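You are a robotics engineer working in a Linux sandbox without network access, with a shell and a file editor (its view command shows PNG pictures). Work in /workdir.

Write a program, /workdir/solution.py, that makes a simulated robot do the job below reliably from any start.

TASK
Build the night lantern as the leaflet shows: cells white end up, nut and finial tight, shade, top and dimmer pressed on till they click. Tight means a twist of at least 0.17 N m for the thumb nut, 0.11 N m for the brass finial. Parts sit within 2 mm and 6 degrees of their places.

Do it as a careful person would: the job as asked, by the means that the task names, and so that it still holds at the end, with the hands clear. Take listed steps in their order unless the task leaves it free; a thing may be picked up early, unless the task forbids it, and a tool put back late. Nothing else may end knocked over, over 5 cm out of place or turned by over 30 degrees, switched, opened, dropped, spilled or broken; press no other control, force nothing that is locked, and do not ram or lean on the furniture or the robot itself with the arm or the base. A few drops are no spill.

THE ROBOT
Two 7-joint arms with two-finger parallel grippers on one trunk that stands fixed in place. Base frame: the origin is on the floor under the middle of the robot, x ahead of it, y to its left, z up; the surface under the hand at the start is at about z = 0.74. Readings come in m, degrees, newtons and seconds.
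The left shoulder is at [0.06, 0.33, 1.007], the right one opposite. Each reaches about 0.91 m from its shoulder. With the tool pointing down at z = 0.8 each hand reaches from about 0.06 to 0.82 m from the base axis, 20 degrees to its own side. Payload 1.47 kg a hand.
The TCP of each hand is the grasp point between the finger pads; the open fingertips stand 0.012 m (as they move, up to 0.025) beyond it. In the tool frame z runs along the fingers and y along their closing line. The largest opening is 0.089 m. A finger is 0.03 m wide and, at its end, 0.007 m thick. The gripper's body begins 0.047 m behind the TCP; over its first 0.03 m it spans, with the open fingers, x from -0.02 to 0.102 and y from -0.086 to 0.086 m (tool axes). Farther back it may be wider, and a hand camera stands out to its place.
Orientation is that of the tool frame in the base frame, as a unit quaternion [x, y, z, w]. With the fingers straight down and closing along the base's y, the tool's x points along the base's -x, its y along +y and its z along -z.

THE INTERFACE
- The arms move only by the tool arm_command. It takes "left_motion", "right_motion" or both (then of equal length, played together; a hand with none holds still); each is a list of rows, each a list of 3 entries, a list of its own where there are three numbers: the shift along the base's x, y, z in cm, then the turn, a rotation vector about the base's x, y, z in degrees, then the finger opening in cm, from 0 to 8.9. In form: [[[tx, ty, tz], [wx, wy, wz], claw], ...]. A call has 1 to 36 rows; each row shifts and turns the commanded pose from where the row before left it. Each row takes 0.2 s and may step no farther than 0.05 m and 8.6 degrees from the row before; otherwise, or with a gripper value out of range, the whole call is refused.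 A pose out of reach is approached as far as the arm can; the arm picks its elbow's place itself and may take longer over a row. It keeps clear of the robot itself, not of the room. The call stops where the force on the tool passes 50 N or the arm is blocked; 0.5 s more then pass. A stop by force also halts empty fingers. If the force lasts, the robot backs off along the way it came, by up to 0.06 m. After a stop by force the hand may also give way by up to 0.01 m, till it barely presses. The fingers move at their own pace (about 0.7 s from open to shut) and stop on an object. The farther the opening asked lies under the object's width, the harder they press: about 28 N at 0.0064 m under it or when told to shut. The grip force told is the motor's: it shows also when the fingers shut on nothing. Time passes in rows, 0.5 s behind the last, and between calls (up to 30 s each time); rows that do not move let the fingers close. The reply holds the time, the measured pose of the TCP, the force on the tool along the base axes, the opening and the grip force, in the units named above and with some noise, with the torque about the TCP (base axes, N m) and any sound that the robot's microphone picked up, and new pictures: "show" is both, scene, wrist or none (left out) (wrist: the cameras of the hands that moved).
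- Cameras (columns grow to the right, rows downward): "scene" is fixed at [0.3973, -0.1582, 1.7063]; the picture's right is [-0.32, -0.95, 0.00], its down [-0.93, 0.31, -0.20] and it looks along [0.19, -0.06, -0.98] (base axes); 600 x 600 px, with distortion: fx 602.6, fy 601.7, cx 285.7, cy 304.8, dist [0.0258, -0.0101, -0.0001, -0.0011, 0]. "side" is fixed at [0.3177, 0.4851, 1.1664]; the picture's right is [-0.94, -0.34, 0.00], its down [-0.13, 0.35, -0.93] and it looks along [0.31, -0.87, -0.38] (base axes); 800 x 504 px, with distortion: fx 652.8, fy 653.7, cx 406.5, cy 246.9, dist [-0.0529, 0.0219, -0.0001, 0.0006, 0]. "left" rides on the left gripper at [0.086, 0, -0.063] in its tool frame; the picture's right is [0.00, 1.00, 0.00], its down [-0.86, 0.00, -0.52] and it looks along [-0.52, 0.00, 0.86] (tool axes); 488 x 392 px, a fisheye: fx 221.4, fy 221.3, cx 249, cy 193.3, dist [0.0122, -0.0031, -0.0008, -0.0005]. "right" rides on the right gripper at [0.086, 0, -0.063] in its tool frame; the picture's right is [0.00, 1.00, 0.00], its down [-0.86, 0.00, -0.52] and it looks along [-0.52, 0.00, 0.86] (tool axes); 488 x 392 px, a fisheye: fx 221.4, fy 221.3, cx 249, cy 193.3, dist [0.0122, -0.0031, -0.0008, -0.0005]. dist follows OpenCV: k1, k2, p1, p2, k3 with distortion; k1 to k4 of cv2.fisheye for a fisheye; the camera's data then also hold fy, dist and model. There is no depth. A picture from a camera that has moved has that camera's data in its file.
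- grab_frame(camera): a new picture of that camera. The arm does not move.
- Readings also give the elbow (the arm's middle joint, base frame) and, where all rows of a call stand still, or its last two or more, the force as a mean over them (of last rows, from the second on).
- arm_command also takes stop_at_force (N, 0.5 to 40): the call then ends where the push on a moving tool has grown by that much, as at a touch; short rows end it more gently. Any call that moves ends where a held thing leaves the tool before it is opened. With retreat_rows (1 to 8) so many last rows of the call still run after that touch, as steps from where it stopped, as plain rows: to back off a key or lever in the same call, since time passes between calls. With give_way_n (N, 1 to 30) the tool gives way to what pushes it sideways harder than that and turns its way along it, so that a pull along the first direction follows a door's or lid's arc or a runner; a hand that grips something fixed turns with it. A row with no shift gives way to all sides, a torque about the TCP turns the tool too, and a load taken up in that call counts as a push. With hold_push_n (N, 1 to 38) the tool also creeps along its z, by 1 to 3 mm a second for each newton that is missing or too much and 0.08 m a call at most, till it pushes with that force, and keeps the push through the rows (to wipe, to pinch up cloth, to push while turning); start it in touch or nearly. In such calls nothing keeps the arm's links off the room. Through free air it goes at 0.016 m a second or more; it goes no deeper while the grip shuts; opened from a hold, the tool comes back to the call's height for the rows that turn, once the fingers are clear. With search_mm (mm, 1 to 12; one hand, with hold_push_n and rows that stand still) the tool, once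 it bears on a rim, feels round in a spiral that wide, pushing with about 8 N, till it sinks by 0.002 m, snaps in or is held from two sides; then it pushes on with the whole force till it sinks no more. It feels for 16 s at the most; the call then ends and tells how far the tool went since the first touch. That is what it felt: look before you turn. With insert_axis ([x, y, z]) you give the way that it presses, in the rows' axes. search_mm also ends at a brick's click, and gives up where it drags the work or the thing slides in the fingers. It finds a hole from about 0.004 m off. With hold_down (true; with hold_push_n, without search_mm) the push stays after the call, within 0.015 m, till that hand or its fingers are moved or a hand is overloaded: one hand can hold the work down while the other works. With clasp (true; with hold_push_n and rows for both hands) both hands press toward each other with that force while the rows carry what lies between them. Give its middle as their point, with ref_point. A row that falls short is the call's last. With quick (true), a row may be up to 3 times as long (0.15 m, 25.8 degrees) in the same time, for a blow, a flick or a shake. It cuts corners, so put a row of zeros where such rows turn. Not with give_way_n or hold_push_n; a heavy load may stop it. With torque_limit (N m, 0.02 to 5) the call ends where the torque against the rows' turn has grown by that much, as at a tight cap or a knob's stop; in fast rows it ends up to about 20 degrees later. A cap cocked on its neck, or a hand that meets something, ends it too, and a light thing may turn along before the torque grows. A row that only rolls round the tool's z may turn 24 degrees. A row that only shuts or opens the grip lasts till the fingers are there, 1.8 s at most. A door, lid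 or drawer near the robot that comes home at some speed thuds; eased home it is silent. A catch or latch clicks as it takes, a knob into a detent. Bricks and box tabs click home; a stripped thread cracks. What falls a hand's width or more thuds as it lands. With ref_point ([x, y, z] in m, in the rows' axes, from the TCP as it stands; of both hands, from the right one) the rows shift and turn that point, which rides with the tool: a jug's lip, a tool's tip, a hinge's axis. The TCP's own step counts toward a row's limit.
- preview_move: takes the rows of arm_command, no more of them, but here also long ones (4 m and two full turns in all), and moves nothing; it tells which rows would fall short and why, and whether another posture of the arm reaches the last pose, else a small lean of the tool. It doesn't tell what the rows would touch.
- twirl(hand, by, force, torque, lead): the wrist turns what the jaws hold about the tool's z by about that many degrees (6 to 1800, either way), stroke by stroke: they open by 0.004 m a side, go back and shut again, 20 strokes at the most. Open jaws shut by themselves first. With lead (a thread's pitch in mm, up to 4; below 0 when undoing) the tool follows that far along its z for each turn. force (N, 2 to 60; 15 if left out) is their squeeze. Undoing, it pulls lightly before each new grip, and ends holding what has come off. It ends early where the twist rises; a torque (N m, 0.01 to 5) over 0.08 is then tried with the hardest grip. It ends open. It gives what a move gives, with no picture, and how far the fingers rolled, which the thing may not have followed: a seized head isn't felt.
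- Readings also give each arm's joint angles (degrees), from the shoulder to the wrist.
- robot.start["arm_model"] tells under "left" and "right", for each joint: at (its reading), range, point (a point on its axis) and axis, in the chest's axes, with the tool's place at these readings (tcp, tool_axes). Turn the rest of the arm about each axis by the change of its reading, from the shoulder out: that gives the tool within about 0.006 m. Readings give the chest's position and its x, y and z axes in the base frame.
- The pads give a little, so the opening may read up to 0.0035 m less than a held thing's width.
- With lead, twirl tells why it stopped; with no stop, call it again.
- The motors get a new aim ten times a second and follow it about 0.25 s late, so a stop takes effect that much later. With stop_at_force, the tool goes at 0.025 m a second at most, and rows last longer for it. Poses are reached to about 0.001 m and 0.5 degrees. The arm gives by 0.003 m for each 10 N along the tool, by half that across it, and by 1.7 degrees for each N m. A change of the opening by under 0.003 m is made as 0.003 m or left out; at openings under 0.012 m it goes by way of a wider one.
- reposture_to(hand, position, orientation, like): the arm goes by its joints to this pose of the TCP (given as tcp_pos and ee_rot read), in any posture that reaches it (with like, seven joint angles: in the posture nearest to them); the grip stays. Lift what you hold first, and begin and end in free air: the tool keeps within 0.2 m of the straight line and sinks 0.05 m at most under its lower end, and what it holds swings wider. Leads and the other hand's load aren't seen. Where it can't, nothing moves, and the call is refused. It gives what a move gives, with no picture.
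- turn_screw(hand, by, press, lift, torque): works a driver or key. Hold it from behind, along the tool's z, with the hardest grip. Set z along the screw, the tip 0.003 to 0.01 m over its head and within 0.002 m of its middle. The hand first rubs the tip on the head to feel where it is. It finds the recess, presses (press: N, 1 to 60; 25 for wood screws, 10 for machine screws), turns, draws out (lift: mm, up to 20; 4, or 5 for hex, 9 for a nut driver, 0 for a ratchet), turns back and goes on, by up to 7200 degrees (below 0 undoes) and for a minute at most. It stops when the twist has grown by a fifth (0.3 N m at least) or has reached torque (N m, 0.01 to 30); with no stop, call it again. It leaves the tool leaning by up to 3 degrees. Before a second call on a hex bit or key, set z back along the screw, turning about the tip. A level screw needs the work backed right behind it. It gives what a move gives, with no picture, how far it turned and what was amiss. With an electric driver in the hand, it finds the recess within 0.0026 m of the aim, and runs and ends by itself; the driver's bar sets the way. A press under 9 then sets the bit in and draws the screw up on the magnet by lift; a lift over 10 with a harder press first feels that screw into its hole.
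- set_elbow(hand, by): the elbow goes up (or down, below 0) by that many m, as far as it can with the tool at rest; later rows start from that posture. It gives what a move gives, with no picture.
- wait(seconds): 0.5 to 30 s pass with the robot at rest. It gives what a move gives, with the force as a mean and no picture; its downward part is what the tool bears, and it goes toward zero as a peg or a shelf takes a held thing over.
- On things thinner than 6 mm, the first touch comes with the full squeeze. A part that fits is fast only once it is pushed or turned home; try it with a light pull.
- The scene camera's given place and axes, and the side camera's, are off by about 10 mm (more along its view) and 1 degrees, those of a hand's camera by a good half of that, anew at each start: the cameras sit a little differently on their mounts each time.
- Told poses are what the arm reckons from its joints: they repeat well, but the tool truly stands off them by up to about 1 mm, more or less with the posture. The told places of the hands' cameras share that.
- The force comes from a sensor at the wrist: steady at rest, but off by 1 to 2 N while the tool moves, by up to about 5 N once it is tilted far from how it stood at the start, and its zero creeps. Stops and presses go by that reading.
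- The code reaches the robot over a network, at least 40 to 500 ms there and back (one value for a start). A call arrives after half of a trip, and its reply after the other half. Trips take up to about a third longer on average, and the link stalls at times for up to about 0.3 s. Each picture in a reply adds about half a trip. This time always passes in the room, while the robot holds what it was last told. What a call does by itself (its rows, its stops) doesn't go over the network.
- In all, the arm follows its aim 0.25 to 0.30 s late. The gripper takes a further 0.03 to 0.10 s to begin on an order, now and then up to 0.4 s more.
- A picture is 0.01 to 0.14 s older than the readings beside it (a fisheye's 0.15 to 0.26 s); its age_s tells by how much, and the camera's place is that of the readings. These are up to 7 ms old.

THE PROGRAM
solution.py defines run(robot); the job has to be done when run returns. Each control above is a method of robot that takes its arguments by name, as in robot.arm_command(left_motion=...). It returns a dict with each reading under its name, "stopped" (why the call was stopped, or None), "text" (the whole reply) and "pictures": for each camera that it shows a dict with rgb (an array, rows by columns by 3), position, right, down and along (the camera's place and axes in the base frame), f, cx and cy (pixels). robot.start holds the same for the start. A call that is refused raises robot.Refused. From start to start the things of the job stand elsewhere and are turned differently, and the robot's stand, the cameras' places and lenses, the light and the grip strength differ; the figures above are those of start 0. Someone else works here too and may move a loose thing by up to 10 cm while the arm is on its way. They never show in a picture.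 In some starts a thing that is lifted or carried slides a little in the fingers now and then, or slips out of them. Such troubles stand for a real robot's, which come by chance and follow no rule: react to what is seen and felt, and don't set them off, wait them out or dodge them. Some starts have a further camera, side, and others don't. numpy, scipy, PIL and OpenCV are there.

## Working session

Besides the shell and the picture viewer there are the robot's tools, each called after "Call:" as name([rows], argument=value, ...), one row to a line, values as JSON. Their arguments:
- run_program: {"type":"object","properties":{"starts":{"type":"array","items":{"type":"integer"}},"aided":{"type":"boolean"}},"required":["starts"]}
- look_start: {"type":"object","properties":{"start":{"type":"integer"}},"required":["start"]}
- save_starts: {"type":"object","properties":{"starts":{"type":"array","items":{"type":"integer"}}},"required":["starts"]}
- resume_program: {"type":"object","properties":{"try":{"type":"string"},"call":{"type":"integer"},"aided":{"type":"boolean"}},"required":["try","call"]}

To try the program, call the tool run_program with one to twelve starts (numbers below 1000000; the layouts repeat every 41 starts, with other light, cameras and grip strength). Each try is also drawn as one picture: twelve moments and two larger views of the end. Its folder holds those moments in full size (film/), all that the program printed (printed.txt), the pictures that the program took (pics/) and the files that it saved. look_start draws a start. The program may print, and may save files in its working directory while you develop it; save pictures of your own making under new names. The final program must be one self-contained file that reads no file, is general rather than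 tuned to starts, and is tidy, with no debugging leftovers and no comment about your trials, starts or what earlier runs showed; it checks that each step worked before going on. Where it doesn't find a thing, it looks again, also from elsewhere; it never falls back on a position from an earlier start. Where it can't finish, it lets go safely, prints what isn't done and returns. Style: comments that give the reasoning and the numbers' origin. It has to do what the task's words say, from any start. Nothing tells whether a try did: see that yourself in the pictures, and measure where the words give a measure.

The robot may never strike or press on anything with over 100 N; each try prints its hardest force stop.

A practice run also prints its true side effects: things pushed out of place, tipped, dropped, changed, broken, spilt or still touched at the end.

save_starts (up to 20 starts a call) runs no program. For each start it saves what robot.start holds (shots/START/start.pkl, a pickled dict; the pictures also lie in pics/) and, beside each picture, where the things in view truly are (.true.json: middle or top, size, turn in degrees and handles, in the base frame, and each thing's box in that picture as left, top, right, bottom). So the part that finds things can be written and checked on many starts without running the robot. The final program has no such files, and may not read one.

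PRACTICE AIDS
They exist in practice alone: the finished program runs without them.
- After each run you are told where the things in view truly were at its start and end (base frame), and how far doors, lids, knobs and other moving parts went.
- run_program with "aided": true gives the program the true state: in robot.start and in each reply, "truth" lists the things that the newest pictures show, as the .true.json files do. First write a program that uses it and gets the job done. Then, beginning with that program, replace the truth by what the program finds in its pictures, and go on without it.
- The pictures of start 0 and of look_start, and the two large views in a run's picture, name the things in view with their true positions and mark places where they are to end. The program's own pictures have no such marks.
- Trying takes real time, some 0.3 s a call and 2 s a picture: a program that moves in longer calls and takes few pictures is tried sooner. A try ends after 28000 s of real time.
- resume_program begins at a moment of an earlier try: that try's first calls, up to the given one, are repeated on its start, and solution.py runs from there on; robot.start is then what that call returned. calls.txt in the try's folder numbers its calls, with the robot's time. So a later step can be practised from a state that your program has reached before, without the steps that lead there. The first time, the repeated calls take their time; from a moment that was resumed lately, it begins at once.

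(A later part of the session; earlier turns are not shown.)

View /workdir/runs/029_start50/film.png

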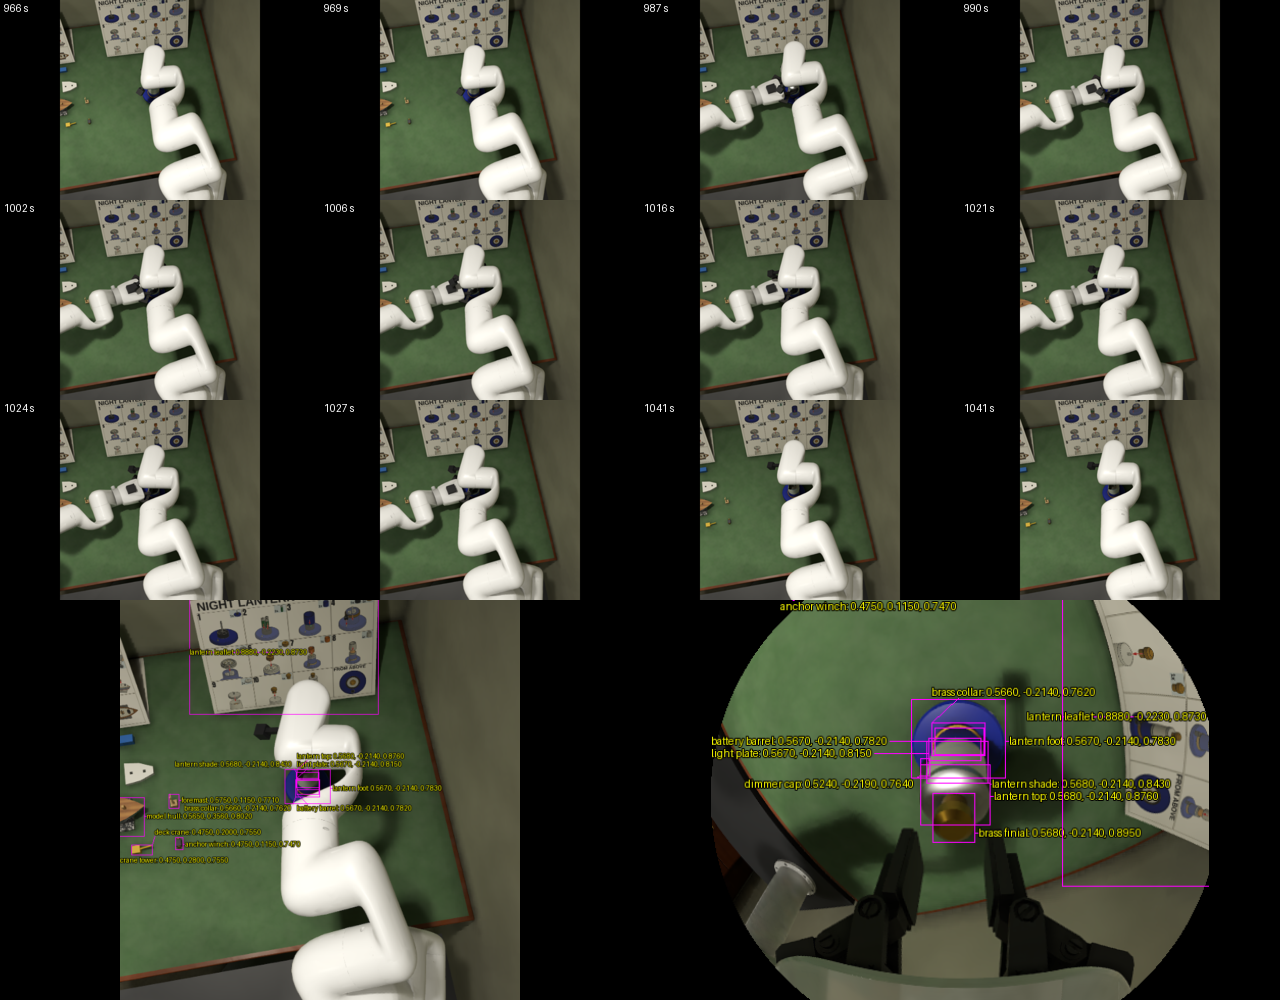

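```bash
cd /workdir; export OMP_NUM_THREADS=1 OPENBLAS_NUM_THREADS=1; (timeout 560 python3 dev/fake.py 0 2 4 6 8 10 12 14 16 18 20 22 24 26 28 > /tmp/f0.txt 2>&1 &) ; timeout 560 python3 dev/fake.py 1 3 5 7 9 11 13 15 17 19 21 23 25 27 29 > /tmp/f1.txt 2>&1; sleep 5; cat /tmp/f0.txt /tmp/f1.txt | cut -c1-220
```

```text
0 left [] calls 416 t 714 cpu 25.9 strokes 14 ['cell lean 15']
2 left [] calls 452 t 763 cpu 34.1 strokes 14 ['barrel lean 15', 'oblique 30', 'collar lean 35', 'shade lean 15']
4 left [] calls 415 t 705 cpu 22.7 strokes 14 ['collar lean 15']
6 left [] calls 441 t 759 cpu 25.9 strokes 16 ['foot lean 15']
8 left [] calls 428 t 729 cpu 27.7 strokes 14 ['oblique 30', 'collar lean 35', 'plate lean 25']
10 left [] calls 414 t 701 cpu 22.8 strokes 14 ['plate lean 15']
12 left [] calls 416 t 707 cpu 24.8 strokes 14 ['collar lean 15']
14 left [] calls 439 t 769 cpu 37.4 strokes 14 ['cell lean 25', 'collar lean 15']
16 left [] calls 398 t 689 cpu 26.3 strokes 14 []
18 left [] calls 396 t 671 cpu 24.5 strokes 14 []
20 left [] calls 421 t 722 cpu 25.4 strokes 14 ['collar lean 15', 'shade lean 15']
22 left [] calls 398 t 683 cpu 22.3 strokes 14 []
24 left [] calls 442 t 748 cpu 33.3 strokes 14 ['dimmer lean 15', 'collar lean 15', 'filter lean 15']
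26 left [] calls 418 t 719 cpu 27.0 strokes 14 ['plate lean 25']
1 left [] calls 433 t 736 cpu 28.8 strokes 14 ['collar lean 25', 'plate lean 15']
3 left [] calls 411 t 695 cpu 23.3 strokes 14 ['collar lean 15']
5 left [] calls 399 t 681 cpu 21.5 strokes 14 []
7 left [] calls 410 t 700 cpu 24.1 strokes 14 ['shade lean 15']
9 left [] calls 420 t 727 cpu 27.6 strokes 14 ['top lean 15']
11 left [] calls 406 t 698 cpu 24.0 strokes 14 []
13 left [] calls 422 t 729 cpu 27.3 strokes 14 ['collar lean 15']
15 left [] calls 430 t 734 cpu 27.7 strokes 14 ['barrel lean 15', 'dimmer lean 15']
17 left [] calls 445 t 774 cpu 31.2 strokes 14 ['cell lean 25', 'collar lean 15', 'shade lean 15']
19 left [] calls 415 t 707 cpu 25.9 strokes 14 ['plate lean 15']
21 left [] calls 441 t 753 cpu 26.7 strokes 14 ['barrel lean 15', 'collar lean 25']
23 left [] calls 393 t 671 cpu 23.6 strokes 14 []
25 left [] calls 415 t 706 cpu 22.7 strokes 14 ['foot lean 0']
27 left [] calls 445 t 746 cpu 26.1 strokes 14 ['cell lean 25', 'dimmer lean 15', 'collar lean 15']
29 left [] calls 459 t 784 cpu 26.7 strokes 14 ['foot lean 0', 'dimmer lean 15', 'collar lean 15']
```

```bash
cd /workdir; ls; ls src dev runs; wc -l src/*.py; cat dev/build.py
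```

```text
dev
pics
runs
shots
solution.py
src
start0
view
dev:
armfit.py
base0.py
build.py
common.py
devtail.py
drift.py
fake.py
geo.json
geo.py
geofit.pkl
geofit.py
kin.py
lib.py
logger.py
mkresume.py
mounts.pkl
nt.sh
replay.py
rings.py
sheet.py
short.sh
showlog.py
side.py
t_ik.py
tagsheet.py
x1.py
x2.py
x3.py
x4.py
x5.py
x6.py
x7.py
x8.py
xhead.py
y1.py
y2.py
y3.py
zoom.py

runs:
003_start0
004_start10
004_start19
004_start26
005_start16
006_start16
007_start19
008_start19
009_start19
010_start11
010_start16
010_start18
011_start18
012_start18
013_start18
014_start17
014_start2
014_start6
014_start8
015_start13
015_start14
015_start20
015_start24
015_start25
015_start27
015_start28
016_start11
016_start16
017_start11
017_start17
017_start2
017_start6
018_start11
019_start16
019_start18
020_start22
020_start5
021_start1
021_start15
021_start17
021_start21
021_start25
021_start5
021_start6
021_start8
022_start21
023_start21
024_start15
024_start44
024_start45
024_start48
024_start50
024_start51
024_start53
024_start64
024_start67
024_start68
024_start70
024_start8
025_start50
026_start21
027_start50
027_start51
027_start64
027_start68
028_start50
029_start50

src:
a_head.py
c2_parts.py
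c_shape.py
d_view.py
e_fit.py
f_find.py
g_room.py
h_arm.py
i_motion.py
j_survey.py
k_handle.py
k_helper.py
l_build.py
    48 src/a_head.py
    68 src/c2_parts.py
   144 src/c_shape.py
   162 src/d_view.py
   174 src/e_fit.py
   110 src/f_find.py
   113 src/g_room.py
   135 src/h_arm.py
   270 src/i_motion.py
   199 src/j_survey.py
   154 src/k_handle.py
    52 src/k_helper.py
   364 src/l_build.py
  1993 total
import sys,glob
files=sorted(glob.glob('/workdir/src/*.py'),key=lambda f:f.split('/')[-1].replace('c2','cz'))
upto=sys.argv[1]
files=[f for f in files if f.split('/')[-1][0]<=upto]
s=''.join(open(f).read() for f in files+sys.argv[2:])
open('/workdir/solution.py','w').write(s)
compile(s,'solution.py','exec'); print(len(s.splitlines()),'lines')
```

```bash
cd /workdir; python3 dev/build.py l dev/logger.py dev/devtail.py; cat src/a_head.py src/c_shape.py src/c2_parts.py src/d_view.py
```

```text
2032 lines
from contextlib import suppress
from functools import cached_property
from itertools import islice, product
from typing import NamedTuple

import numpy as np
import cv2
from scipy.optimize import linear_sum_assignment
from scipy.spatial import KDTree
from scipy.spatial.transform import Rotation

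MM = 1e-3
UP = np.array([0.0, 0.0, 1.0])
TABLE_Z = 0.74  # told height of the table; the camera fit is tied to it


def unit(v):
    return v / (np.linalg.norm(v, axis=-1, keepdims=True) + 1e-12)


def turn(rotvec):
    """Rotation matrix of a rotation vector in radians."""
    return cv2.Rodrigues(np.asarray(rotvec, float))[0]


def about_z(degrees):
    return turn(UP * np.radians(degrees))


def rotvec_of(matrix):
    return Rotation.from_matrix(matrix).as_rotvec()


def wrap(degrees, period=360.0):
    return (degrees + period / 2) % period - period / 2


def bearing(v):
    return float(np.degrees(np.arctan2(v[1], v[0])))


def heading(degrees):
    return about_z(degrees)[:, 0]


def angle_between(a, b):
    return float(np.degrees(np.arccos(np.clip(unit(a) @ unit(b), -1, 1))))


class Solid:
    """A body of revolution about an upright axis through `at` (mm).

    `outline` is its half section as (radius, height) in mm, running outward along the
    bottom, up the outside and back over the top. A third entry 0 marks a corner that
    shows no edge. A hollow solid is a hole cut out of the others."""
    CELL = 0.25 * MM  # grid of the inside test

    def __init__(self, outline, at=(0, 0, 0), hollow=False):
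        self.outline = outline
        self.points = np.array([p[:2] for p in outline], float) * MM
        self.rings = [q for p, q in zip(outline, self.points) if p[0] > 0 and len(p) == 2]
        self.at = np.array(at, float) * MM
        self.hollow = hollow
        columns, rows = (self.points.max(0) / self.CELL).astype(int) + 8
        mask = np.zeros((rows + 4, columns), np.uint8)
        corners = np.round((self.points / self.CELL + [0, 4]) * 16).astype(np.int32)
        cv2.fillPoly(mask, [corners], 1, shift=4)
        # Half a millimetre is shaved off, so that a ray that only grazes is not hidden.
        shave = cv2.dilate if hollow else cv2.erode
        self.mask = shave(mask, np.ones((5, 5), np.uint8)) > 0

    def contains(self, points):
        r = np.hypot(points[..., 0] - self.at[0], points[..., 1] - self.at[1])
        column = np.minimum(r / self.CELL + 0.5, self.mask.shape[1] - 1).astype(int)
        row = np.clip((points[..., 2] - self.at[2]) / self.CELL + 4.5, 0, self.mask.shape[0] - 1).astype(int)
        return self.mask[row, column]

    def edges(self, eye, spacing):
        """Points and tangents of the rims and of the outline as seen from `eye`."""
        points, tangents = [], []
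        for r, z in self.rings:
            a = np.linspace(0, 2 * np.pi, max(12, int(2 * np.pi * r / spacing)), endpoint=False)
            points.append(np.c_[r * np.cos(a), r * np.sin(a), np.full(len(a), z)])
            tangents.append(np.c_[-np.sin(a), np.cos(a), np.zeros(len(a))])
        eye = eye - self.at
        for (r0, z0), (r1, z1) in zip(self.points, self.points[1:]):
            if self.hollow or z1 - z0 < 3 * MM or r0 == 0:
                continue
            # The two lines of a cone along which the rays from the eye graze it.
            c = (r0 + (r1 - r0) / (z1 - z0) * (eye[2] - z0)) / (np.hypot(*eye[:2]) + 1e-9)
            if abs(c) > 0.9:
                continue
            count = max(1, int((z1 - z0) / spacing))
            s = (np.arange(count)[:, None] + 0.5) / count
            for a in np.arctan2(eye[1], eye[0]) + np.array([1, -1]) * np.arccos(c):
                low = np.array([r0 * np.cos(a), r0 * np.sin(a), z0])
                high = np.array([r1 * np.cos(a), r1 * np.sin(a), z1])
                points.append(low + s * (high - low))
                tangents.append(np.tile(unit(high - low), (count, 1)))
        if not points:
            return np.zeros((0, 3)), np.zeros((0, 3))
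        return np.vstack(points) + self.at, np.vstack(tangents)


class Shape:
    """A part's form: solids with a common origin in the middle of its underside."""

    def __init__(self, *solids):
        self.solids = solids
        self.radius = max(s.points[:, 0].max() + np.hypot(*s.at[:2]) for s in solids)
        self.height = max(s.points[:, 1].max() + s.at[2] for s in solids)
        self.skin = np.vstack([s.edges(UP, 4 * MM)[0] for s in solids])  # points round its rims

    @cached_property
    def faces(self):
        """Points all over its main body, off the edges."""
        outline = self.solids[0].points
        rings = np.vstack([np.linspace(a, b, 3 + int(np.linalg.norm(b - a) / (5 * MM)))[1:-1]
                           for a, b in zip(outline, np.roll(outline, -1, axis=0)) if a[0] or b[0]])
        return np.array([heading(a) * r + UP * z for r, z in rings for a in range(0, 360, 15)])

    def contains(self, points):
        inside = np.zeros(points.shape[:-1], bool)
        for solid in self.solids:
            inside = inside & ~solid.contains(points) if solid.hollow else inside | solid.contains(points)
        return inside

    def edges(self, eye, spacing):
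        found = [s.edges(eye, spacing) for s in self.solids]
        return np.vstack([f[0] for f in found]), np.vstack([f[1] for f in found])


class Thing:
    """A shape at a pose in the base frame."""

    def __init__(self, name, position, rotation=None, shape=None):
        self.name = name
        self.shape = shape or SHAPES[name]
        self.position = np.array(position, float)
        self.rotation = np.eye(3) if rotation is None else np.array(rotation, float)

    @property
    def axis(self):
        return self.rotation[:, 2]

    @property
    def middle(self):
        return self.position + self.axis * self.shape.height / 2

    @property
    def bound(self):
        return np.hypot(self.shape.radius, self.shape.height / 2)

    @property
    def tilt(self):
        return angle_between(self.axis, UP)

    def copy(self):
        return Thing(self.name, self.position, self.rotation, self.shape)

    def local(self, points):
        return (points - self.position) @ self.rotation

    def placed(self, points):
        return points @ self.rotation.T + self.position

    def move(self, step):
        """Shift by step[:3] and turn about the middle by step[3:]."""
        middle = self.middle
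        self.rotation = turn(step[3:]) @ self.rotation
        self.position = middle + step[:3] - self.axis * self.shape.height / 2

    def hides(self, points, eye):
        """Which of the points this thing hides from the eye."""
        ray = unit(eye - points)
        along = np.einsum("ij,ij->i", self.middle - points, ray)
        miss = np.linalg.norm(points + ray * along[:, None] - self.middle, axis=1)
        near = (miss < self.bound) & (along > -self.bound)
        hidden = np.zeros(len(points), bool)
        if near.any():
            steps = np.arange(-self.bound, self.bound, 1.2 * MM)  # the thinnest wall is 2.4 mm
            t = np.clip(along[near, None] + steps, 0.6 * MM, np.linalg.norm(eye - points[near], axis=1)[:, None])
            walk = self.local(points[near])[:, None] + t[..., None] * (ray[near] @ self.rotation)[:, None]
            hidden[near] = self.shape.contains(walk).any(1)
        return hidden


def gap(a, b):
    """The room between two upright things, seen from above."""
    return float(np.hypot(*(a.middle - b.middle)[:2]) - a.shape.radius - b.shape.radius)



# The kit. Outer sizes are the parts' own; rims, bores and steps were measured from
# pictures at close range and are good to about 0.2 mm.
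def tube(inner, outer, height):
    return Shape(Solid([(inner, 0), (outer, 0), (outer, height), (inner, height)]))


PIN = heading(-90) * 44.0  # the dimmer's pin on the foot, mm
SOCKETS = [heading(90 + 120 * k) * 12.1 for k in range(3)]  # one lies opposite the pin
SHAPES = {
    "foot": Shape(Solid([(0, 0), (56, 0), (56, 13), (53, 16), (22.8, 16), (22.8, 34.7), (2.6, 35, 0), (2.6, 87), (0, 87)]),
                  Solid([(0, 15), (2.4, 15, 0), (2.4, 22.5), (0, 22.5)], PIN),
                  *(Solid([(0, 17), (7.75, 17, 0), (7.75, 35.2), (7.75, 36, 0), (0, 36)], at, hollow=True) for at in SOCKETS)),
    "pin": Shape(Solid([(0, 0), (2.4, 0, 0), (2.4, 6.5), (0, 6.5)])),
    "socket": Shape(Solid([(7.75, 0, 0), (7.75, 0.1)])),  # its rim alone
    "cell": Shape(Solid([(0, 0), (7.2, 0), (7.2, 38.4), (7.2, 48.9), (2.7, 48.9, 0), (2.7, 50.2), (0, 50.2)])),
    "barrel": tube(23.4, 26.8, 52),
    "dimmer": Shape(Solid([(0, 0), (8.4, 0), (8.4, 14.3), (0, 15)])),
    "collar": tube(27.4, 30, 11.9),
    "plate": Shape(Solid([(3.4, 0), (27, 0), (27, 8.3), (22.4, 8), (22.6, 13.7), (20, 13.6), (19.9, 8.2), (3.4, 8)])),
    "nut": Shape(Solid([(3.6, 0), (7, 0), (7, 6, 0), (12.3, 6), (12.3, 15.8), (3.6, 16)])),
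    "filter": tube(15.9, 18.85, 34),
    "shade": Shape(Solid([(23.2, 0), (27, 0), (26.3, 18, 0), (25, 36, 0), (23.6, 52), (20.05, 52)])),
    "top": Shape(Solid([(0, 0), (19.7, 0), (19.7, 6, 0), (25, 6), (25, 14), (15, 17, 0), (2.3, 18.5, 0), (2.3, 26), (0, 26)])),
    "finial": Shape(Solid([(0, 0), (9, 0), (9, 12, 0), (12.5, 15.3), (12.5, 23.9), (8, 28.2), (0, 28.2)])),
}
# How far a part's axis can lean when it has fallen and come to rest, from the faces of its hull.
# The plain tubes are the same both ways up.
RESTS = {"cell": (90,), "barrel": (90,), "dimmer": (90, 180), "collar": (90,), "plate": (180,), "nut": (48, 90, 180),
         "filter": (90,), "shade": (93.5, 180), "top": (152,), "finial": (77, 90, 136, 180)}


def resting(name, spot, tilt, toward):
    """A part on the table with its middle over the spot and its axis leaning toward a bearing."""
    thing = Thing(name, spot, about_z(toward) @ turn([0, np.radians(tilt), 0]))
    thing.position += spot - thing.middle
    thing.position[2] += TABLE_Z - thing.placed(thing.shape.skin)[:, 2].min()
    return thing


class Fit(NamedTuple):
    """How a part is held and how it goes on."""
    width: float  # between the fingers
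    tips: float  # the fingertips above its underside
    lowest: float  # any lower, they would meet the lantern or the part the palm
    highest: float  # any higher, they would not hold it
    entry: float  # its underside above the foot's, where it would strike a rim if it were off
    seat: float  # the same where it belongs
    onto: str  # the part that guides it
    finish: str


FITS = {name: Fit(*np.multiply(sizes, MM), onto, finish) for name, *sizes, onto, finish in [
    ("foot", 45.6, 21, 18, 28, 0, 0, "", ""),
    ("cell", 14.4, 34, 22, 42, 35, 16, "foot", "lower"),
    ("barrel", 53.6, 32, 22, 44, 35, 16, "foot", "lower"),
    ("dimmer", 16.8, 4, 3, 8, 22.5, 16, "foot", "press"),
    ("collar", 60.0, 2, 1, 6, 68, 16, "barrel", "let fall"),
    ("plate", 53.6, 2, 0, 4, 87, 68, "foot", "lower"),
    ("nut", 24.2, 8, 6, 11, 87, 77, "foot", "screw"),
    ("filter", 37.7, 16, 8, 27, 82, 77, "plate", "lower"),
    ("shade", 48.5, 36, 26, 43, 82, 77, "plate", "press"),
    ("top", 49.7, 6.5, 3, 9, 129, 123, "shade", "press"),
    ("finial", 24.8, 13, 5, 19, 150, 141, "top", "screw")]}
# The leaflet's order, with each part's place on the foot (mm).
STEPS = ([("cell", socket) for socket in SOCKETS] + [("barrel", np.zeros(3)), ("dimmer", PIN)]
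         + [(name, np.zeros(3)) for name in ("collar", "plate", "nut", "filter", "shade", "top", "finial")])


def tip_reach(opening):
    """How far the fingertips stand beyond the TCP.

    The fingers swing on links; a link of 55 mm gives the told 12 mm when open and 25 mm
    at the most."""
    return np.sqrt(0.055 ** 2 - (opening / 2 - 0.009) ** 2) - 0.030


def finger_boxes(opening):
    """The fingers as boxes (low corner, high corner) in the tool frame."""
    half, tip = opening / 2, tip_reach(opening)
    one_side = [((-0.015, half, tip - 0.045), (0.015, half + 0.007, tip)),  # pad
                ((-0.015, half, tip - 0.062), (0.015, half + 0.013, tip - 0.008)),  # its back
                ((-0.018, half, -0.075), (0.018, half + 0.030, tip - 0.045))]  # links
    boxes = np.array(one_side)
    mirrored = boxes * [1, -1, 1]
    mirrored[:, :, 1] = mirrored[:, ::-1, 1].copy()
    return np.concatenate([boxes, mirrored])


MAT = np.array([70.0, 90.0, 58.0])  # the mat's red, green and blue where it is well lit
SHADED_MAT = np.array([18.0, 24.0, 12.5])  # and under the arm, where only the room's warmer light gets
# The parts' colours, as shares of red, green and blue. Any grey counts as white, dark grey as black too.
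TINTS = {"white": (0.35, 0.345, 0.305), "blue": (0.18, 0.24, 0.58), "green": (0.21, 0.57, 0.22),
         "brass": (0.52, 0.38, 0.10), "black": (0.35, 0.345, 0.305)}


class View:
    """A picture with its camera.

    `mount` is the camera's error as shift and turn in its own axes. All views of one
    camera share the array, so that they follow when it is fitted anew. `hand` is the tool's
    (position, axes, opening) for a camera that rides on a gripper."""

    def __init__(self, picture, mount, hand=None):
        self.picture, self.mount, self.hand = picture, mount, hand
        self.told_position = np.array(picture["position"], float)
        self.told_axes = np.array([picture["right"], picture["down"], picture["along"]], float).T
        self.fisheye = picture.get("model") == "fisheye"
        self.focal = np.array([picture["f"], picture.get("fy", picture["f"])])
        self.centre = np.array([picture["cx"], picture["cy"]])
        self.dist = np.array(picture.get("dist", np.zeros(5)), float)
        self.rgb = np.asarray(picture["rgb"], np.float32)
        # Edges are taken relative to the brightness round them, so that one in the hand's
        # shadow counts like one in the light; the offset keeps dark grain from counting.
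        self.tone = cv2.GaussianBlur(self.rgb, (0, 0), 0.6) + 25

    @property
    def eye(self):
        return self.told_position + self.told_axes @ self.mount[:3]

    @property
    def axes(self):
        return self.told_axes @ turn(self.mount[3:])

    def pixels(self, points):
        c = (points - self.eye) @ self.axes
        k = self.dist
        if self.fisheye:
            r = np.hypot(c[..., 0], c[..., 1]) + 1e-12
            t = np.arctan2(r, c[..., 2])
            bent = t * np.polyval([k[3], k[2], k[1], k[0], 1], t * t)
            flat = c[..., :2] * (bent / r)[..., None]
        else:
            x, y = (c[..., i] / np.maximum(c[..., 2], 1e-3) for i in (0, 1))
            r2 = np.minimum(x * x + y * y, 1.0)
            radial = np.polyval([k[4], k[1], k[0], 1], r2)
            flat = np.stack([x * radial + 2 * k[2] * x * y + k[3] * (r2 + 2 * x * x),
                             y * radial + k[2] * (r2 + 2 * y * y) + 2 * k[3] * x * y], -1)
        return flat * self.focal + self.centre

    def rays(self, pixels):
        pixels = np.asarray(pixels, float).reshape(-1, 1, 2)
        matrix = np.array([[self.focal[0], 0, self.centre[0]], [0, self.focal[1], self.centre[1]], [0, 0, 1]])
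        undistort = cv2.fisheye.undistortPoints if self.fisheye else cv2.undistortPoints
        flat = undistort(pixels, matrix, self.dist).reshape(-1, 2)
        return np.c_[flat, np.ones(len(flat))] @ self.axes.T

    def on_plane(self, pixels, z):
        """Where the rays through the pixels meet the level plane at height z."""
        rays = self.rays(pixels)
        return self.eye + rays * ((z - self.eye[2]) / np.minimum(rays[:, 2], -1e-3))[:, None]

    def in_frame(self, pixels, margin=4):
        rows, columns = self.rgb.shape[:2]
        inside = (pixels > margin).all(-1) & (pixels < [columns - 1 - margin, rows - 1 - margin]).all(-1)
        if self.fisheye:  # the image circle is as wide as the picture
            inside &= np.linalg.norm(pixels - self.centre, axis=-1) < columns / 2 - 8 - margin
        return inside

    def behind_hand(self, points, margin=1.0 * MM):
        """Which points the camera's own gripper hides."""
        if self.hand is None:
            return np.zeros(len(points), bool)
        position, axes, opening = self.hand
        boxes = np.concatenate([finger_boxes(opening), [((-0.04, -0.06, -0.2), (0.02, 0.06, -0.043))]])
        start = (self.eye - position) @ axes
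        ray = ((points - self.eye) @ axes)[:, None] + 1e-12
        a, b = (boxes[:, 0] - margin - start) / ray, (boxes[:, 1] + margin - start) / ray
        enter, leave = np.minimum(a, b).max(-1), np.maximum(a, b).min(-1)
        return ((enter < leave) & (enter < 1) & (leave > 0)).any(1)

    def shows(self, points, things=()):
        """Which points are in the picture and hidden neither by the hand nor by the things."""
        seen = self.in_frame(self.pixels(points)) & ~self.behind_hand(points)
        for thing in things:
            seen[seen] = ~thing.hides(points[seen], self.eye)
        return seen

    def scale_at(self, point):
        """Metres to a pixel."""
        return np.linalg.norm(point - self.eye) / self.focal[0]

    def sample(self, image, pixels, mode=cv2.INTER_LINEAR):
        grid = pixels.reshape(len(pixels), -1, 2).astype(np.float32)
        values = cv2.remap(image, grid, None, mode, borderMode=cv2.BORDER_REPLICATE)
        return values.reshape(pixels.shape[:-1] + image.shape[2:])

    @cached_property
    def clear(self):
        """The part of the picture that shows the room, not the hand or the lens's rim."""
        rows, columns = self.rgb.shape[:2]
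        pixels = np.stack(np.meshgrid(np.arange(1.5, columns, 4), np.arange(1.5, rows, 4)), -1)
        hidden = self.behind_hand(self.eye + self.rays(pixels), margin=3 * MM).reshape(pixels.shape[:2])
        return cv2.resize(np.float32(self.in_frame(pixels) & ~hidden), (columns, rows))

    @cached_property
    def colours(self):
        """The picture with the light's colour and strength taken out, as the mat shows them."""
        rgb = cv2.GaussianBlur(self.rgb, (0, 0), 0.8)
        red, green, blue = cv2.split(rgb)
        mat = rgb[(green > 1.12 * red) & (green > 1.15 * blue) & (green > 15)]
        lit = mat[mat[:, 1] >= np.median(mat[:, 1])] if len(mat) > 100 else MAT[None]
        return rgb * np.float32(MAT / np.median(lit, axis=0))

    @cached_property
    def trust(self):
        """How much each pixel's colour counts: little in the arm's shadow, where grain drowns it."""
        light = cv2.dilate(cv2.blur(self.colours[..., 1], (7, 7)), np.ones((21, 21), np.uint8)) / MAT[1]
        return np.float32(np.clip(light, 0.4, 1) ** 2 * self.clear)

    @cached_property
    def mat(self):
        """Where the picture surely shows the mat: within 0.07 rad of its hue, and not too dark to tell."""
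        hue, light = unit(self.colours), self.colours[..., 1]
        lit = (hue @ unit(MAT) > np.cos(0.06)) & (light > 20)
        shaded = (hue @ unit(SHADED_MAT) > np.cos(0.07)) & (light > 14) & (light < 45)
        return np.float32(lit | shaded) * self.clear

    @cached_property
    def tints(self):
        """For each pixel and tint, how far its colour has gone from the mat's toward that tint (0 to 1)."""
        mat = MAT / MAT.sum()
        away = (self.colours + 10 * mat) / (self.colours.sum(-1, keepdims=True) + 10) - mat  # dark grain counts as mat
        ways = np.array(list(TINTS.values())) - mat
        share = away @ ways.T / (ways ** 2).sum(1)
        tints = np.float32(np.clip(2 * share - 0.4, 0, 1) * (unit(away) @ unit(ways).T > 0.85))
        tints[..., -1] *= np.clip((140 - self.colours[..., 1]) / 40, 0, 1)  # the dimmer is no brighter than 105
        return tints
```

```bash
cd /workdir; cat src/e_fit.py src/f_find.py src/g_room.py
```

```text
EDGE_HALF = 0.035  # slope of the tone, per pixel, at which an edge counts half


def saturate(slope):
    return slope / (slope + EDGE_HALF)


def disc_of(radius):
    """The whole-numbered points within a radius."""
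    span = np.arange(-round(radius), round(radius) + 1.0)
    points = np.stack(np.meshgrid(span, span), -1).reshape(-1, 2)
    return points[np.linalg.norm(points, axis=1) <= radius + 0.5]


def robust_step(jacobian, residuals, weights, spreads, scales):
    """Least squares with a prior (`spreads`), heeding ever less what is off by more than the scale."""
    step = np.zeros(len(spreads))
    for scale in scales:
        w = weights / (1 + ((residuals - jacobian @ step) / scale) ** 2) ** 2
        step = np.linalg.solve((jacobian.T * w) @ jacobian + np.diag(np.power(spreads, -2.0)), (jacobian.T * w) @ residuals)
    return step


class Outline:
    """The edges of a thing that a view shows, with their normals in the picture."""

    def __init__(self, view, thing, others=(), spacing=2.5):
        self.view, self.thing = view, thing
        points, tangents = thing.shape.edges(thing.local(view.eye), spacing * view.scale_at(thing.middle))
        seen = view.shows(thing.placed(points), [thing, *others])
        self.local, tangents = points[seen], tangents[seen] @ thing.rotation.T
        self.count = len(self.local)
        self.pixels = view.pixels(self.points)
        self.along = unit(view.pixels(self.points + tangents * 0.1 * MM) - self.pixels)
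        self.normals = self.along[:, ::-1] * [1, -1]

    @property
    def points(self):
        return self.thing.placed(self.local)

    def contrast(self, shifts):
        """Mean edge strength across the outline, less that along it, for shifts in pixels."""
        view = self.view
        at = self.pixels[:, None] + shifts
        total = 0
        for sign, way in ((1, self.normals), (-1, self.along)):
            step = 0.8 * way[:, None]
            ahead, behind = view.sample(view.tone, at + step), view.sample(view.tone, at - step)
            slope = (ahead - behind) / (0.8 * (ahead + behind))
            total = total + sign * saturate(np.linalg.norm(slope, axis=-1))
        return total.mean(0)

    def slide(self, reach):
        """Lay the outline where it fits the picture best, up to `reach` pixels away."""
        shifts = disc_of(reach)
        self.pixels = self.pixels + shifts[np.argmax(self.contrast(shifts))]

    def measure(self, reach):
        """Find the picture's edge next to each point, to a fraction of a pixel."""
        offsets = np.arange(-reach - 1, reach + 1.01, 0.5)
        line = self.pixels[:, None] + offsets[:, None] * self.normals[:, None]
        tone = sum(self.view.sample(self.view.tone, line + s * self.along[:, None], cv2.INTER_CUBIC)
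                   for s in (-1.0, 0.0, 1.0)) / 3
        slope = np.linalg.norm((tone[:, 2:] - tone[:, :-2]) / tone.mean(1, keepdims=True), axis=-1)
        left, mid, right = slope[:, :-2], slope[:, 1:-1], slope[:, 2:]
        offsets = offsets[2:-2]
        merit = saturate(mid) * ((mid >= left) & (mid > right)) * np.exp(-0.5 * (offsets / reach) ** 2)
        rows, best = np.arange(self.count), merit.argmax(1)
        a, b, c = left[rows, best], mid[rows, best], right[rows, best]
        offset = offsets[best] + np.clip(0.25 * (a - c) / np.minimum(a - 2 * b + c, -1e-9), -0.25, 0.25)
        self.found = self.pixels + offset[:, None] * self.normals
        self.weights = saturate(b) ** 2 * (merit[rows, best] > 0)

    def residuals(self):
        return np.einsum("ij,ij->i", self.found - self.view.pixels(self.points), self.normals)

    def slopes(self):
        """Pixels across each edge for a metre that its point moves along x, y and z."""
        moved = self.view.pixels(self.points[:, None] + np.eye(3) * 1e-5) - self.view.pixels(self.points)[:, None]
        return np.einsum("ikj,ij->ik", moved, self.normals) / 1e-5


# What a fit may change: rows of (shift, turn) in the base frame.
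ON_TABLE = np.eye(6)[[0, 1]]
ON_TABLE_TURNING = np.eye(6)[[0, 1, 5]]


def outlines_of(thing, views, others=(), spacing=2.5):
    """The thing's outlines in the views that show enough of it from near enough."""
    near = (v for v in views if np.linalg.norm(v.eye - thing.middle) < 0.42)
    others = [t for t in others if t is not thing]
    return [o for o in (Outline(v, thing, others, spacing) for v in near) if o.count >= 8]


def snap(thing, views, steps, others=()):
    """Move the thing by that one of the small steps (shift, turn) which lays it best on the views' edges.

    Returns their mean contrast there."""
    total, outlines = np.zeros(len(steps)), outlines_of(thing, views, others, spacing=4.0)
    if not outlines:
        return 0.0
    for outline in outlines:
        points = outline.points[:, None]
        moved = points + steps[:, :3] + np.cross(steps[:, 3:], points - thing.middle)
        total += outline.count * outline.contrast(outline.view.pixels(moved) - outline.pixels[:, None])
    thing.move(steps[np.argmax(total)])
    return float(total.max() / sum(outline.count for outline in outlines))


def slides(reach):
    """Steps of a millimetre on the level, out to a reach."""
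    return disc_of(reach / MM) * MM @ ON_TABLE


def refine(thing, views, freedom=ON_TABLE, others=(), reaches=(2.5, 1.5, 1.5)):
    """Fit the thing's pose to the edges in the views; returns their mean contrast."""
    outlines = []
    for reach in reaches:
        outlines = outlines_of(thing, views, others)
        if not outlines:
            return 0.0
        for outline in outlines:
            outline.measure(reach)
        slopes = np.vstack([o.slopes() for o in outlines])
        levers = np.vstack([o.points for o in outlines]) - thing.middle
        jacobian = np.c_[slopes, np.cross(levers, slopes)] @ freedom.T
        residuals = np.concatenate([o.residuals() for o in outlines])
        weights = np.concatenate([o.weights for o in outlines])
        spreads = np.abs(freedom) @ ([0.01] * 3 + [0.2] * 3)  # a weak pull holds what the edges leave open
        step = robust_step(jacobian, residuals, weights, spreads, reach * np.array([1.0, 0.7, 0.5, 0.5]))
        thing.move(step @ freedom)
    return float(np.average([o.contrast(np.zeros((1, 2)))[0] for o in outlines], weights=[o.count for o in outlines]))


def shift_along(thing, view, way, others):
    """How far a picture shows the thing to be from its pose along one way, and its contrast there."""
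    way, near, far = np.r_[way, 0, 0, 0][None], thing.copy(), thing.copy()
    snap(far, [view], np.arange(-18, 19)[:, None] * MM * way, others)
    contrasts = [refine(fit, [view], way, others) for fit in (near, far)]
    # Another edge must not be taken for it, nor grain for the black dimmer: the far fit has to be clearly better.
    seen, contrast = (far, contrasts[1]) if contrasts[1] > max(0.2, 1.25 * contrasts[0]) else (near, contrasts[0])
    note("shift", thing.name, (seen.position - thing.position) @ way[0, :3] / MM, contrasts)
    return float((seen.position - thing.position) @ way[0, :3]), contrast


def calibrate(views, things, slack=0.0):
    """One round of fitting the camera's mount and the things' places on the table together.

    With a slack (m), each outline is first sought that far from where it is expected."""
    size = 6 + 3 * len(things) + 3 * len(views)
    jacobians, outlines = [], []
    for i, thing in enumerate(things):
        for outline in outlines_of(thing, views, things):
            view = outline.view
            if slack:
                outline.slide(slack / view.scale_at(thing.middle))
            outline.measure(2.0)
            slopes, jacobian = outline.slopes(), np.zeros((outline.count, size))
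            jacobian[:, :6] = -np.c_[slopes @ view.told_axes, np.cross(outline.points - view.eye, slopes) @ view.axes]
            jacobian[:, 6 + 3 * i:][:, :3] = np.c_[slopes[:, :2], np.cross(outline.points - thing.middle, slopes)[:, 2]]
            jacobian[:, 6 + 3 * (len(things) + views.index(view)):][:, :3] = -slopes  # the arm's own error there
            jacobians.append(jacobian)
            outlines.append(outline)
    if not outlines:
        return
    spreads = np.r_[[0.01] * 3, [0.003 if slack else 0.01] * 3, [0.01, 0.01, 0.1] * len(things), [0.3 * MM] * 3 * len(views)]
    step = robust_step(np.vstack(jacobians), np.concatenate([o.residuals() for o in outlines]),
                       np.concatenate([o.weights for o in outlines]), spreads, np.geomspace(2 + 2 * slack / MM, 1, 8))
    views[0].mount += step[:6]
    for i, thing in enumerate(things):
        thing.move(step[6 + 3 * i:][:3] @ ON_TABLE_TURNING)


LEVELS = (7 * MM, 22 * MM, 44 * MM)
# Each part's tint at these heights.
COATS = {"foot": ["blue"], "cell": ["green", "green", "white"], "barrel": ["blue"] * 3, "dimmer": ["black"],
         "collar": ["brass"], "plate": ["white"], "nut": ["brass"], "filter": ["brass"] * 2, "shade": ["white"] * 3,
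         "top": ["white"], "finial": ["brass"] * 2}


def coat_share(thing, views, others):
    """How much of what the views show of the thing has its colour (0 to 1)."""
    faces, coats = thing.shape.faces, COATS[thing.name]
    levels = np.abs(faces[:, 2:] - LEVELS[:len(coats)]).argmin(1)
    tints = np.array([list(TINTS).index(coat) for coat in coats])[levels]
    coated, weight = 0.0, 1e-6
    for view in views:
        seen = view.shows(thing.placed(faces), [thing, *others])
        if seen.any():
            pixels = view.pixels(thing.placed(faces[seen]))
            trust = view.sample(view.trust, pixels)
            coated += trust @ view.sample(view.tints, pixels)[np.arange(seen.sum()), tints[seen]]
            weight += trust.sum()
    return float(coated / weight)


class Search:
    """Finds parts that stand on the mat: by colour where they may be, by their edges whether they are."""

    def __init__(self, room, views):
        self.room, self.views = room, views
        self.maps = []  # per level, the mean tint that the views show at each spot
        for level in LEVELS:
            grid, tints, weights = room.grid(TABLE_Z + level), 0, 0.02
            for view in views:
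                pixels = view.pixels(grid)
                weight = view.sample(view.trust, pixels) * np.exp(-(np.linalg.norm(grid - view.eye, axis=-1) / 0.4) ** 6)
                tints, weights = tints + view.sample(view.tints, pixels) * weight[..., None], weights + weight[..., None]
            self.maps.append(np.float32(tints / weights))

    def likeness(self, name):
        """For each spot: how much of the part's tint lies where the part would be, less that round it."""
        shape, cell = SHAPES[name], self.room.CELL
        span = np.arange(-int(shape.radius / cell) - 7, int(shape.radius / cell) + 8) * cell
        x, y = np.meshgrid(span, span)

        def mean(level, tint, mask):
            return cv2.filter2D(self.maps[level][..., list(TINTS).index(tint)], -1, np.float32(mask / mask.sum()))
        inside = [mean(i, tint, shape.contains(np.stack([x, y, np.full_like(x, LEVELS[i])], -1))) for i, tint in enumerate(COATS[name])]
        halo = np.abs(np.hypot(x, y) - shape.radius - 9 * MM) < 4 * MM
        return np.mean(inside, axis=0) - mean(0, COATS[name][0], halo)

    def best_spots(self, likeness, radius, count, least):
        """The spots on the mat where a likeness peaks, with its values."""
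        grid, likeness = self.room.grid(), likeness * self.room.likely(radius)
        for _ in range(count):
            best = np.unravel_index(np.argmax(likeness), likeness.shape)
            if likeness[best] < least:
                return
            yield grid[best], float(likeness[best])
            likeness[np.linalg.norm(grid - grid[best], axis=-1) < radius + 10 * MM] = 0

    def peaks(self, name, count):
        """Where the part may stand."""
        return [(Thing(name, spot), value) for spot, value in self.best_spots(self.likeness(name), SHAPES[name].radius, count, 0.15)]

    def hints(self, name):
        """Where a missing part may be: where it would stand, then any patch of its tint that nothing explains."""
        room, shape = self.room, SHAPES[name]
        standing = [part.position for part, _ in self.peaks(name, 12) if all(gap(part, t) > -4 * MM for t in room.things)][:2]
        tint = self.maps[0][..., list(TINTS).index(COATS[name][0])] * (room.X[:, None] > room.front + 0.01)  # wood looks like brass
        for thing in room.things:
            tint[np.linalg.norm((room.grid() - thing.middle)[..., :2], axis=-1) < thing.shape.radius + 6 * MM] = 0
        size = np.hypot(shape.radius, shape.height / 2)
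        near, wide = (cv2.GaussianBlur(tint, (0, 0), share * size / room.CELL) for share in (0.5, 1.5))
        lying = [spot for spot, _ in self.best_spots(near - 2 * wide, size, 4, 0.02)]
        return standing + [spot for spot in lying if all(np.linalg.norm(spot - other) > 8 * MM for other in standing)]

    def parts(self, names, taken=()):
        """The best match of the named parts to spots that no taken thing stands on; what is not found is left out."""
        spots, found = [], {}
        for name in dict.fromkeys(names):
            for thing, likeness in self.peaks(name, names.count(name) + 7):
                if any(gap(thing, t) < -4 * MM for t in taken):
                    continue
                snap(thing, self.views, slides(5 * MM))
                score = refine(thing, self.views, others=taken) * likeness ** 0.5
                if score < 0.16:  # true parts score 0.18 to 0.4, other things up to 0.14
                    continue
                spot = next((i for i, t in enumerate(spots) if gap(thing, t) < 0), len(spots))
                spots += [thing] * (spot == len(spots))
                found[name, spot] = max(found.get((name, spot), (0, None)), (score, thing), key=lambda f: f[0])
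        # Plate and top, nut and finial are alike; each fits its own spot better than the other does.
        scores = np.array([[found.get((name, i), (0,))[0] for i in range(len(spots))] for name in names])
        pairs = zip(*linear_sum_assignment(scores, maximize=True))
        return [found[names[row], spot][1] for row, spot in pairs if scores[row, spot] > 0]


def best_rest(name, spot, views, others, axis):
    """The way of standing or lying near a spot that fits close pictures best, and its merit.

    Where both ends of a part look alike, it is taken to point the way that `axis` does."""
    fits = []
    for tilt in (0, *RESTS.get(name, ())):
        part = resting(name, spot, tilt, 0)
        turns = np.arange(0, 360, np.degrees(2 * MM / part.bound)) if tilt % 180 else [0]  # its ends move by 2 mm
        poses = [resting(name, spot, tilt, toward) for toward in turns]
        poses.sort(key=lambda pose: -snap(pose, views, slides(15 * MM), others))
        for pose in poses[:6]:
            contrast = refine(pose, views, ON_TABLE_TURNING, others) * (1 + 0.1 * pose.axis @ axis)
            fits.append((contrast * coat_share(pose, views, others) ** 0.5, pose))
    return max(fits, key=lambda fit: fit[0])


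class Room:
    """What the arms must keep clear of: the wall, and a height map of the table."""
    CELL = 2 * MM
    X = np.arange(0.2, 1.1, CELL)  # covers what either hand can reach
    Y = np.arange(-0.75, 0.5, CELL)

    def __init__(self):
        self.wall = self.front = None  # y of the wall on the right, x of the mat's near edge
        self.clutter = np.zeros((len(self.X), len(self.Y)), np.float32)  # all that is no lantern part
        self.mat = self.clutter > 0  # where the bare mat has been seen
        self.foreign = None  # where things lie that are known to belong to others
        self.things = []
        # A loose thing may have been moved unseen, so the hand travels as if the tallest stood everywhere.
        self.tallest = SHAPES["foot"].height
        self.unsure = []  # what may be there and has not been looked at yet
        self.nearer = 0.0  # by how much the wall was felt to be nearer than it looks
        self.maps = {}  # the height maps last asked for
        self.clicks = 0  # snap fits heard to take, less those heard to let go again

    @property
    def middle(self):
        """The middle of the clear part of the mat, between the wall, the leaflet and the other kit."""
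        return np.array([self.front + 0.355, self.wall + 0.34, TABLE_Z])

    def grid(self, z=TABLE_Z):
        return np.stack(np.broadcast_arrays(self.X[:, None], self.Y, z), -1)

    def cells(self, points):
        return (np.clip(np.round((points[..., 0] - self.X[0]) / self.CELL), 0, len(self.X) - 1).astype(int),
                np.clip(np.round((points[..., 1] - self.Y[0]) / self.CELL), 0, len(self.Y) - 1).astype(int))

    def chart(self, views, doubt=0.0):
        """Map the wall and the clutter: what no view has shown as mat is taken to be in the way.

        `doubt` is the error of a camera that has not been fitted yet; what it shows is not kept."""
        mat, grid = self.mat.copy(), self.grid()
        for view in views:
            steep = unit(view.eye - grid)[..., 2] > 0.5  # flatter rays magnify the camera's error
            mat |= (view.sample(view.mat, view.pixels(grid)) > 0.5) & steep
        mat = cv2.morphologyEx(np.uint8(mat), cv2.MORPH_OPEN, np.ones((3, 3), np.uint8))
        _, labels, stats, _ = cv2.connectedComponentsWithStats(mat)
        mat = labels == 1 + np.argmax(stats[1:, cv2.CC_STAT_AREA])
        if not doubt:
            self.mat = mat
        # Things hide bits of the mat's edges, so an edge is where the outermost quarter of it lies.
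        right = np.percentile(self.Y[mat.argmax(1)][mat.any(1)], 25)
        self.front = np.percentile(self.X[mat.argmax(0)][mat.any(0)], 25)
        self.wall = right - 0.013 + doubt + self.nearer  # a wooden rim lies between mat and wall
        self.block(~mat & (self.X[:, None] > self.front + 0.01) & (self.Y > right + 0.006))

    def block(self, blocked):
        """Give the clutter its heights, which are not measured.

        The leaflets, at the back, lean at 54 degrees up to 0.27 m. Of the other kit,
        the small things are under 0.07 m and the hull is 0.12 m high."""
        depth = self.X[:, None] - np.maximum.accumulate(np.where(blocked, 0, self.X[:, None]))
        most = np.clip(1.5 * (self.X[:, None] - self.middle[0] - 0.08), 0.13, 0.28)
        self.clutter = np.float32(np.clip(1.5 * depth, 0.07, most) * blocked)
        self.maps = {}

    def likely(self, radius):
        """How likely each spot is to hold a lantern part of this radius (0 to 1).

        It would have mostly bare mat round it, as a leaflet's edge has not. The clear part of
        the mat reaches 0.34 m from its middle; beyond that the other kit begins."""
        span = np.arange(-radius - 0.03, radius + 0.03, self.CELL)
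        ring = np.abs(np.hypot(span[:, None], span) - radius - 0.018) < 0.01
        apart = cv2.filter2D(np.float32(self.clutter == 0), -1, np.float32(ring / ring.sum())) > 0.6
        apart &= (self.Y > self.wall - 0.02) & (self.X[:, None] > self.front + 0.04)  # its wooden rim looks like brass
        if self.foreign is not None:
            apart &= ~self.foreign
        return apart * np.exp(-(np.linalg.norm(self.grid() - self.middle, axis=-1) / 0.42) ** 8)

    def explain(self, things):
        """Take known things, and the bits of mat that they hide, out of the clutter."""
        self.things = things
        blocked = np.uint8(self.clutter > 0)
        for thing in things:
            blocked[np.linalg.norm((self.grid() - thing.middle)[..., :2], axis=-1) < thing.bound + 0.01] = 0
        self.block(cv2.morphologyEx(blocked, cv2.MORPH_OPEN, np.ones((3, 3), np.uint8)) > 0)

    def stamped(self, things):
        """The height map with the things in it, drawn as piles of discs from the bottom up."""
        discs = []
        for thing in things:
            tilt, toward = np.radians(thing.tilt), bearing(thing.axis)
            for solid in (s for s in thing.shape.solids if not s.hollow):
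                for a, b in zip(solid.points, solid.points[1:]):
                    for r, z in np.linspace(a, b, 2 + int(abs(b[1] - a[1]) / (4 * MM))):
                        x, y, z = thing.placed(solid.at + UP * z)
                        discs.append((z + r * np.sin(tilt) - TABLE_Z, y - self.Y[0], x - self.X[0],
                                      max(r * abs(np.cos(tilt)), min(r, 3 * MM)), r, toward))
        heights = np.zeros_like(self.clutter)
        for height, *sizes, toward in sorted(discs):
            column, row, short, long = (int(size / self.CELL * 16) for size in sizes)
            cv2.ellipse(heights, (column, row), (short, long), 90 - toward, 0, 360, float(height), -1, shift=4)
        return np.maximum(heights, self.clutter)

    def heights(self, margin, without=()):
        """The height map with everything widened by the margin."""
        things, width = [t for t in self.things + self.unsure if t not in without], int(round(margin / self.CELL))
        key = width, *((t.shape, *t.position, *t.axis) for t in things)
        if key not in self.maps:
            disc = cv2.getStructuringElement(cv2.MORPH_ELLIPSE, (2 * width + 1,) * 2)
            heights = cv2.dilate(self.heights(0, without), disc) if width else self.stamped(things)
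            self.maps = dict(list(self.maps.items())[-30:] + [(key, heights)])
        return self.maps[key]

    def headroom(self, points, margin, without=()):
        """How far the lowest of the points stays above what lies under it."""
        return float((points[:, 2] - TABLE_Z - self.heights(margin, without)[self.cells(points)]).min())
```

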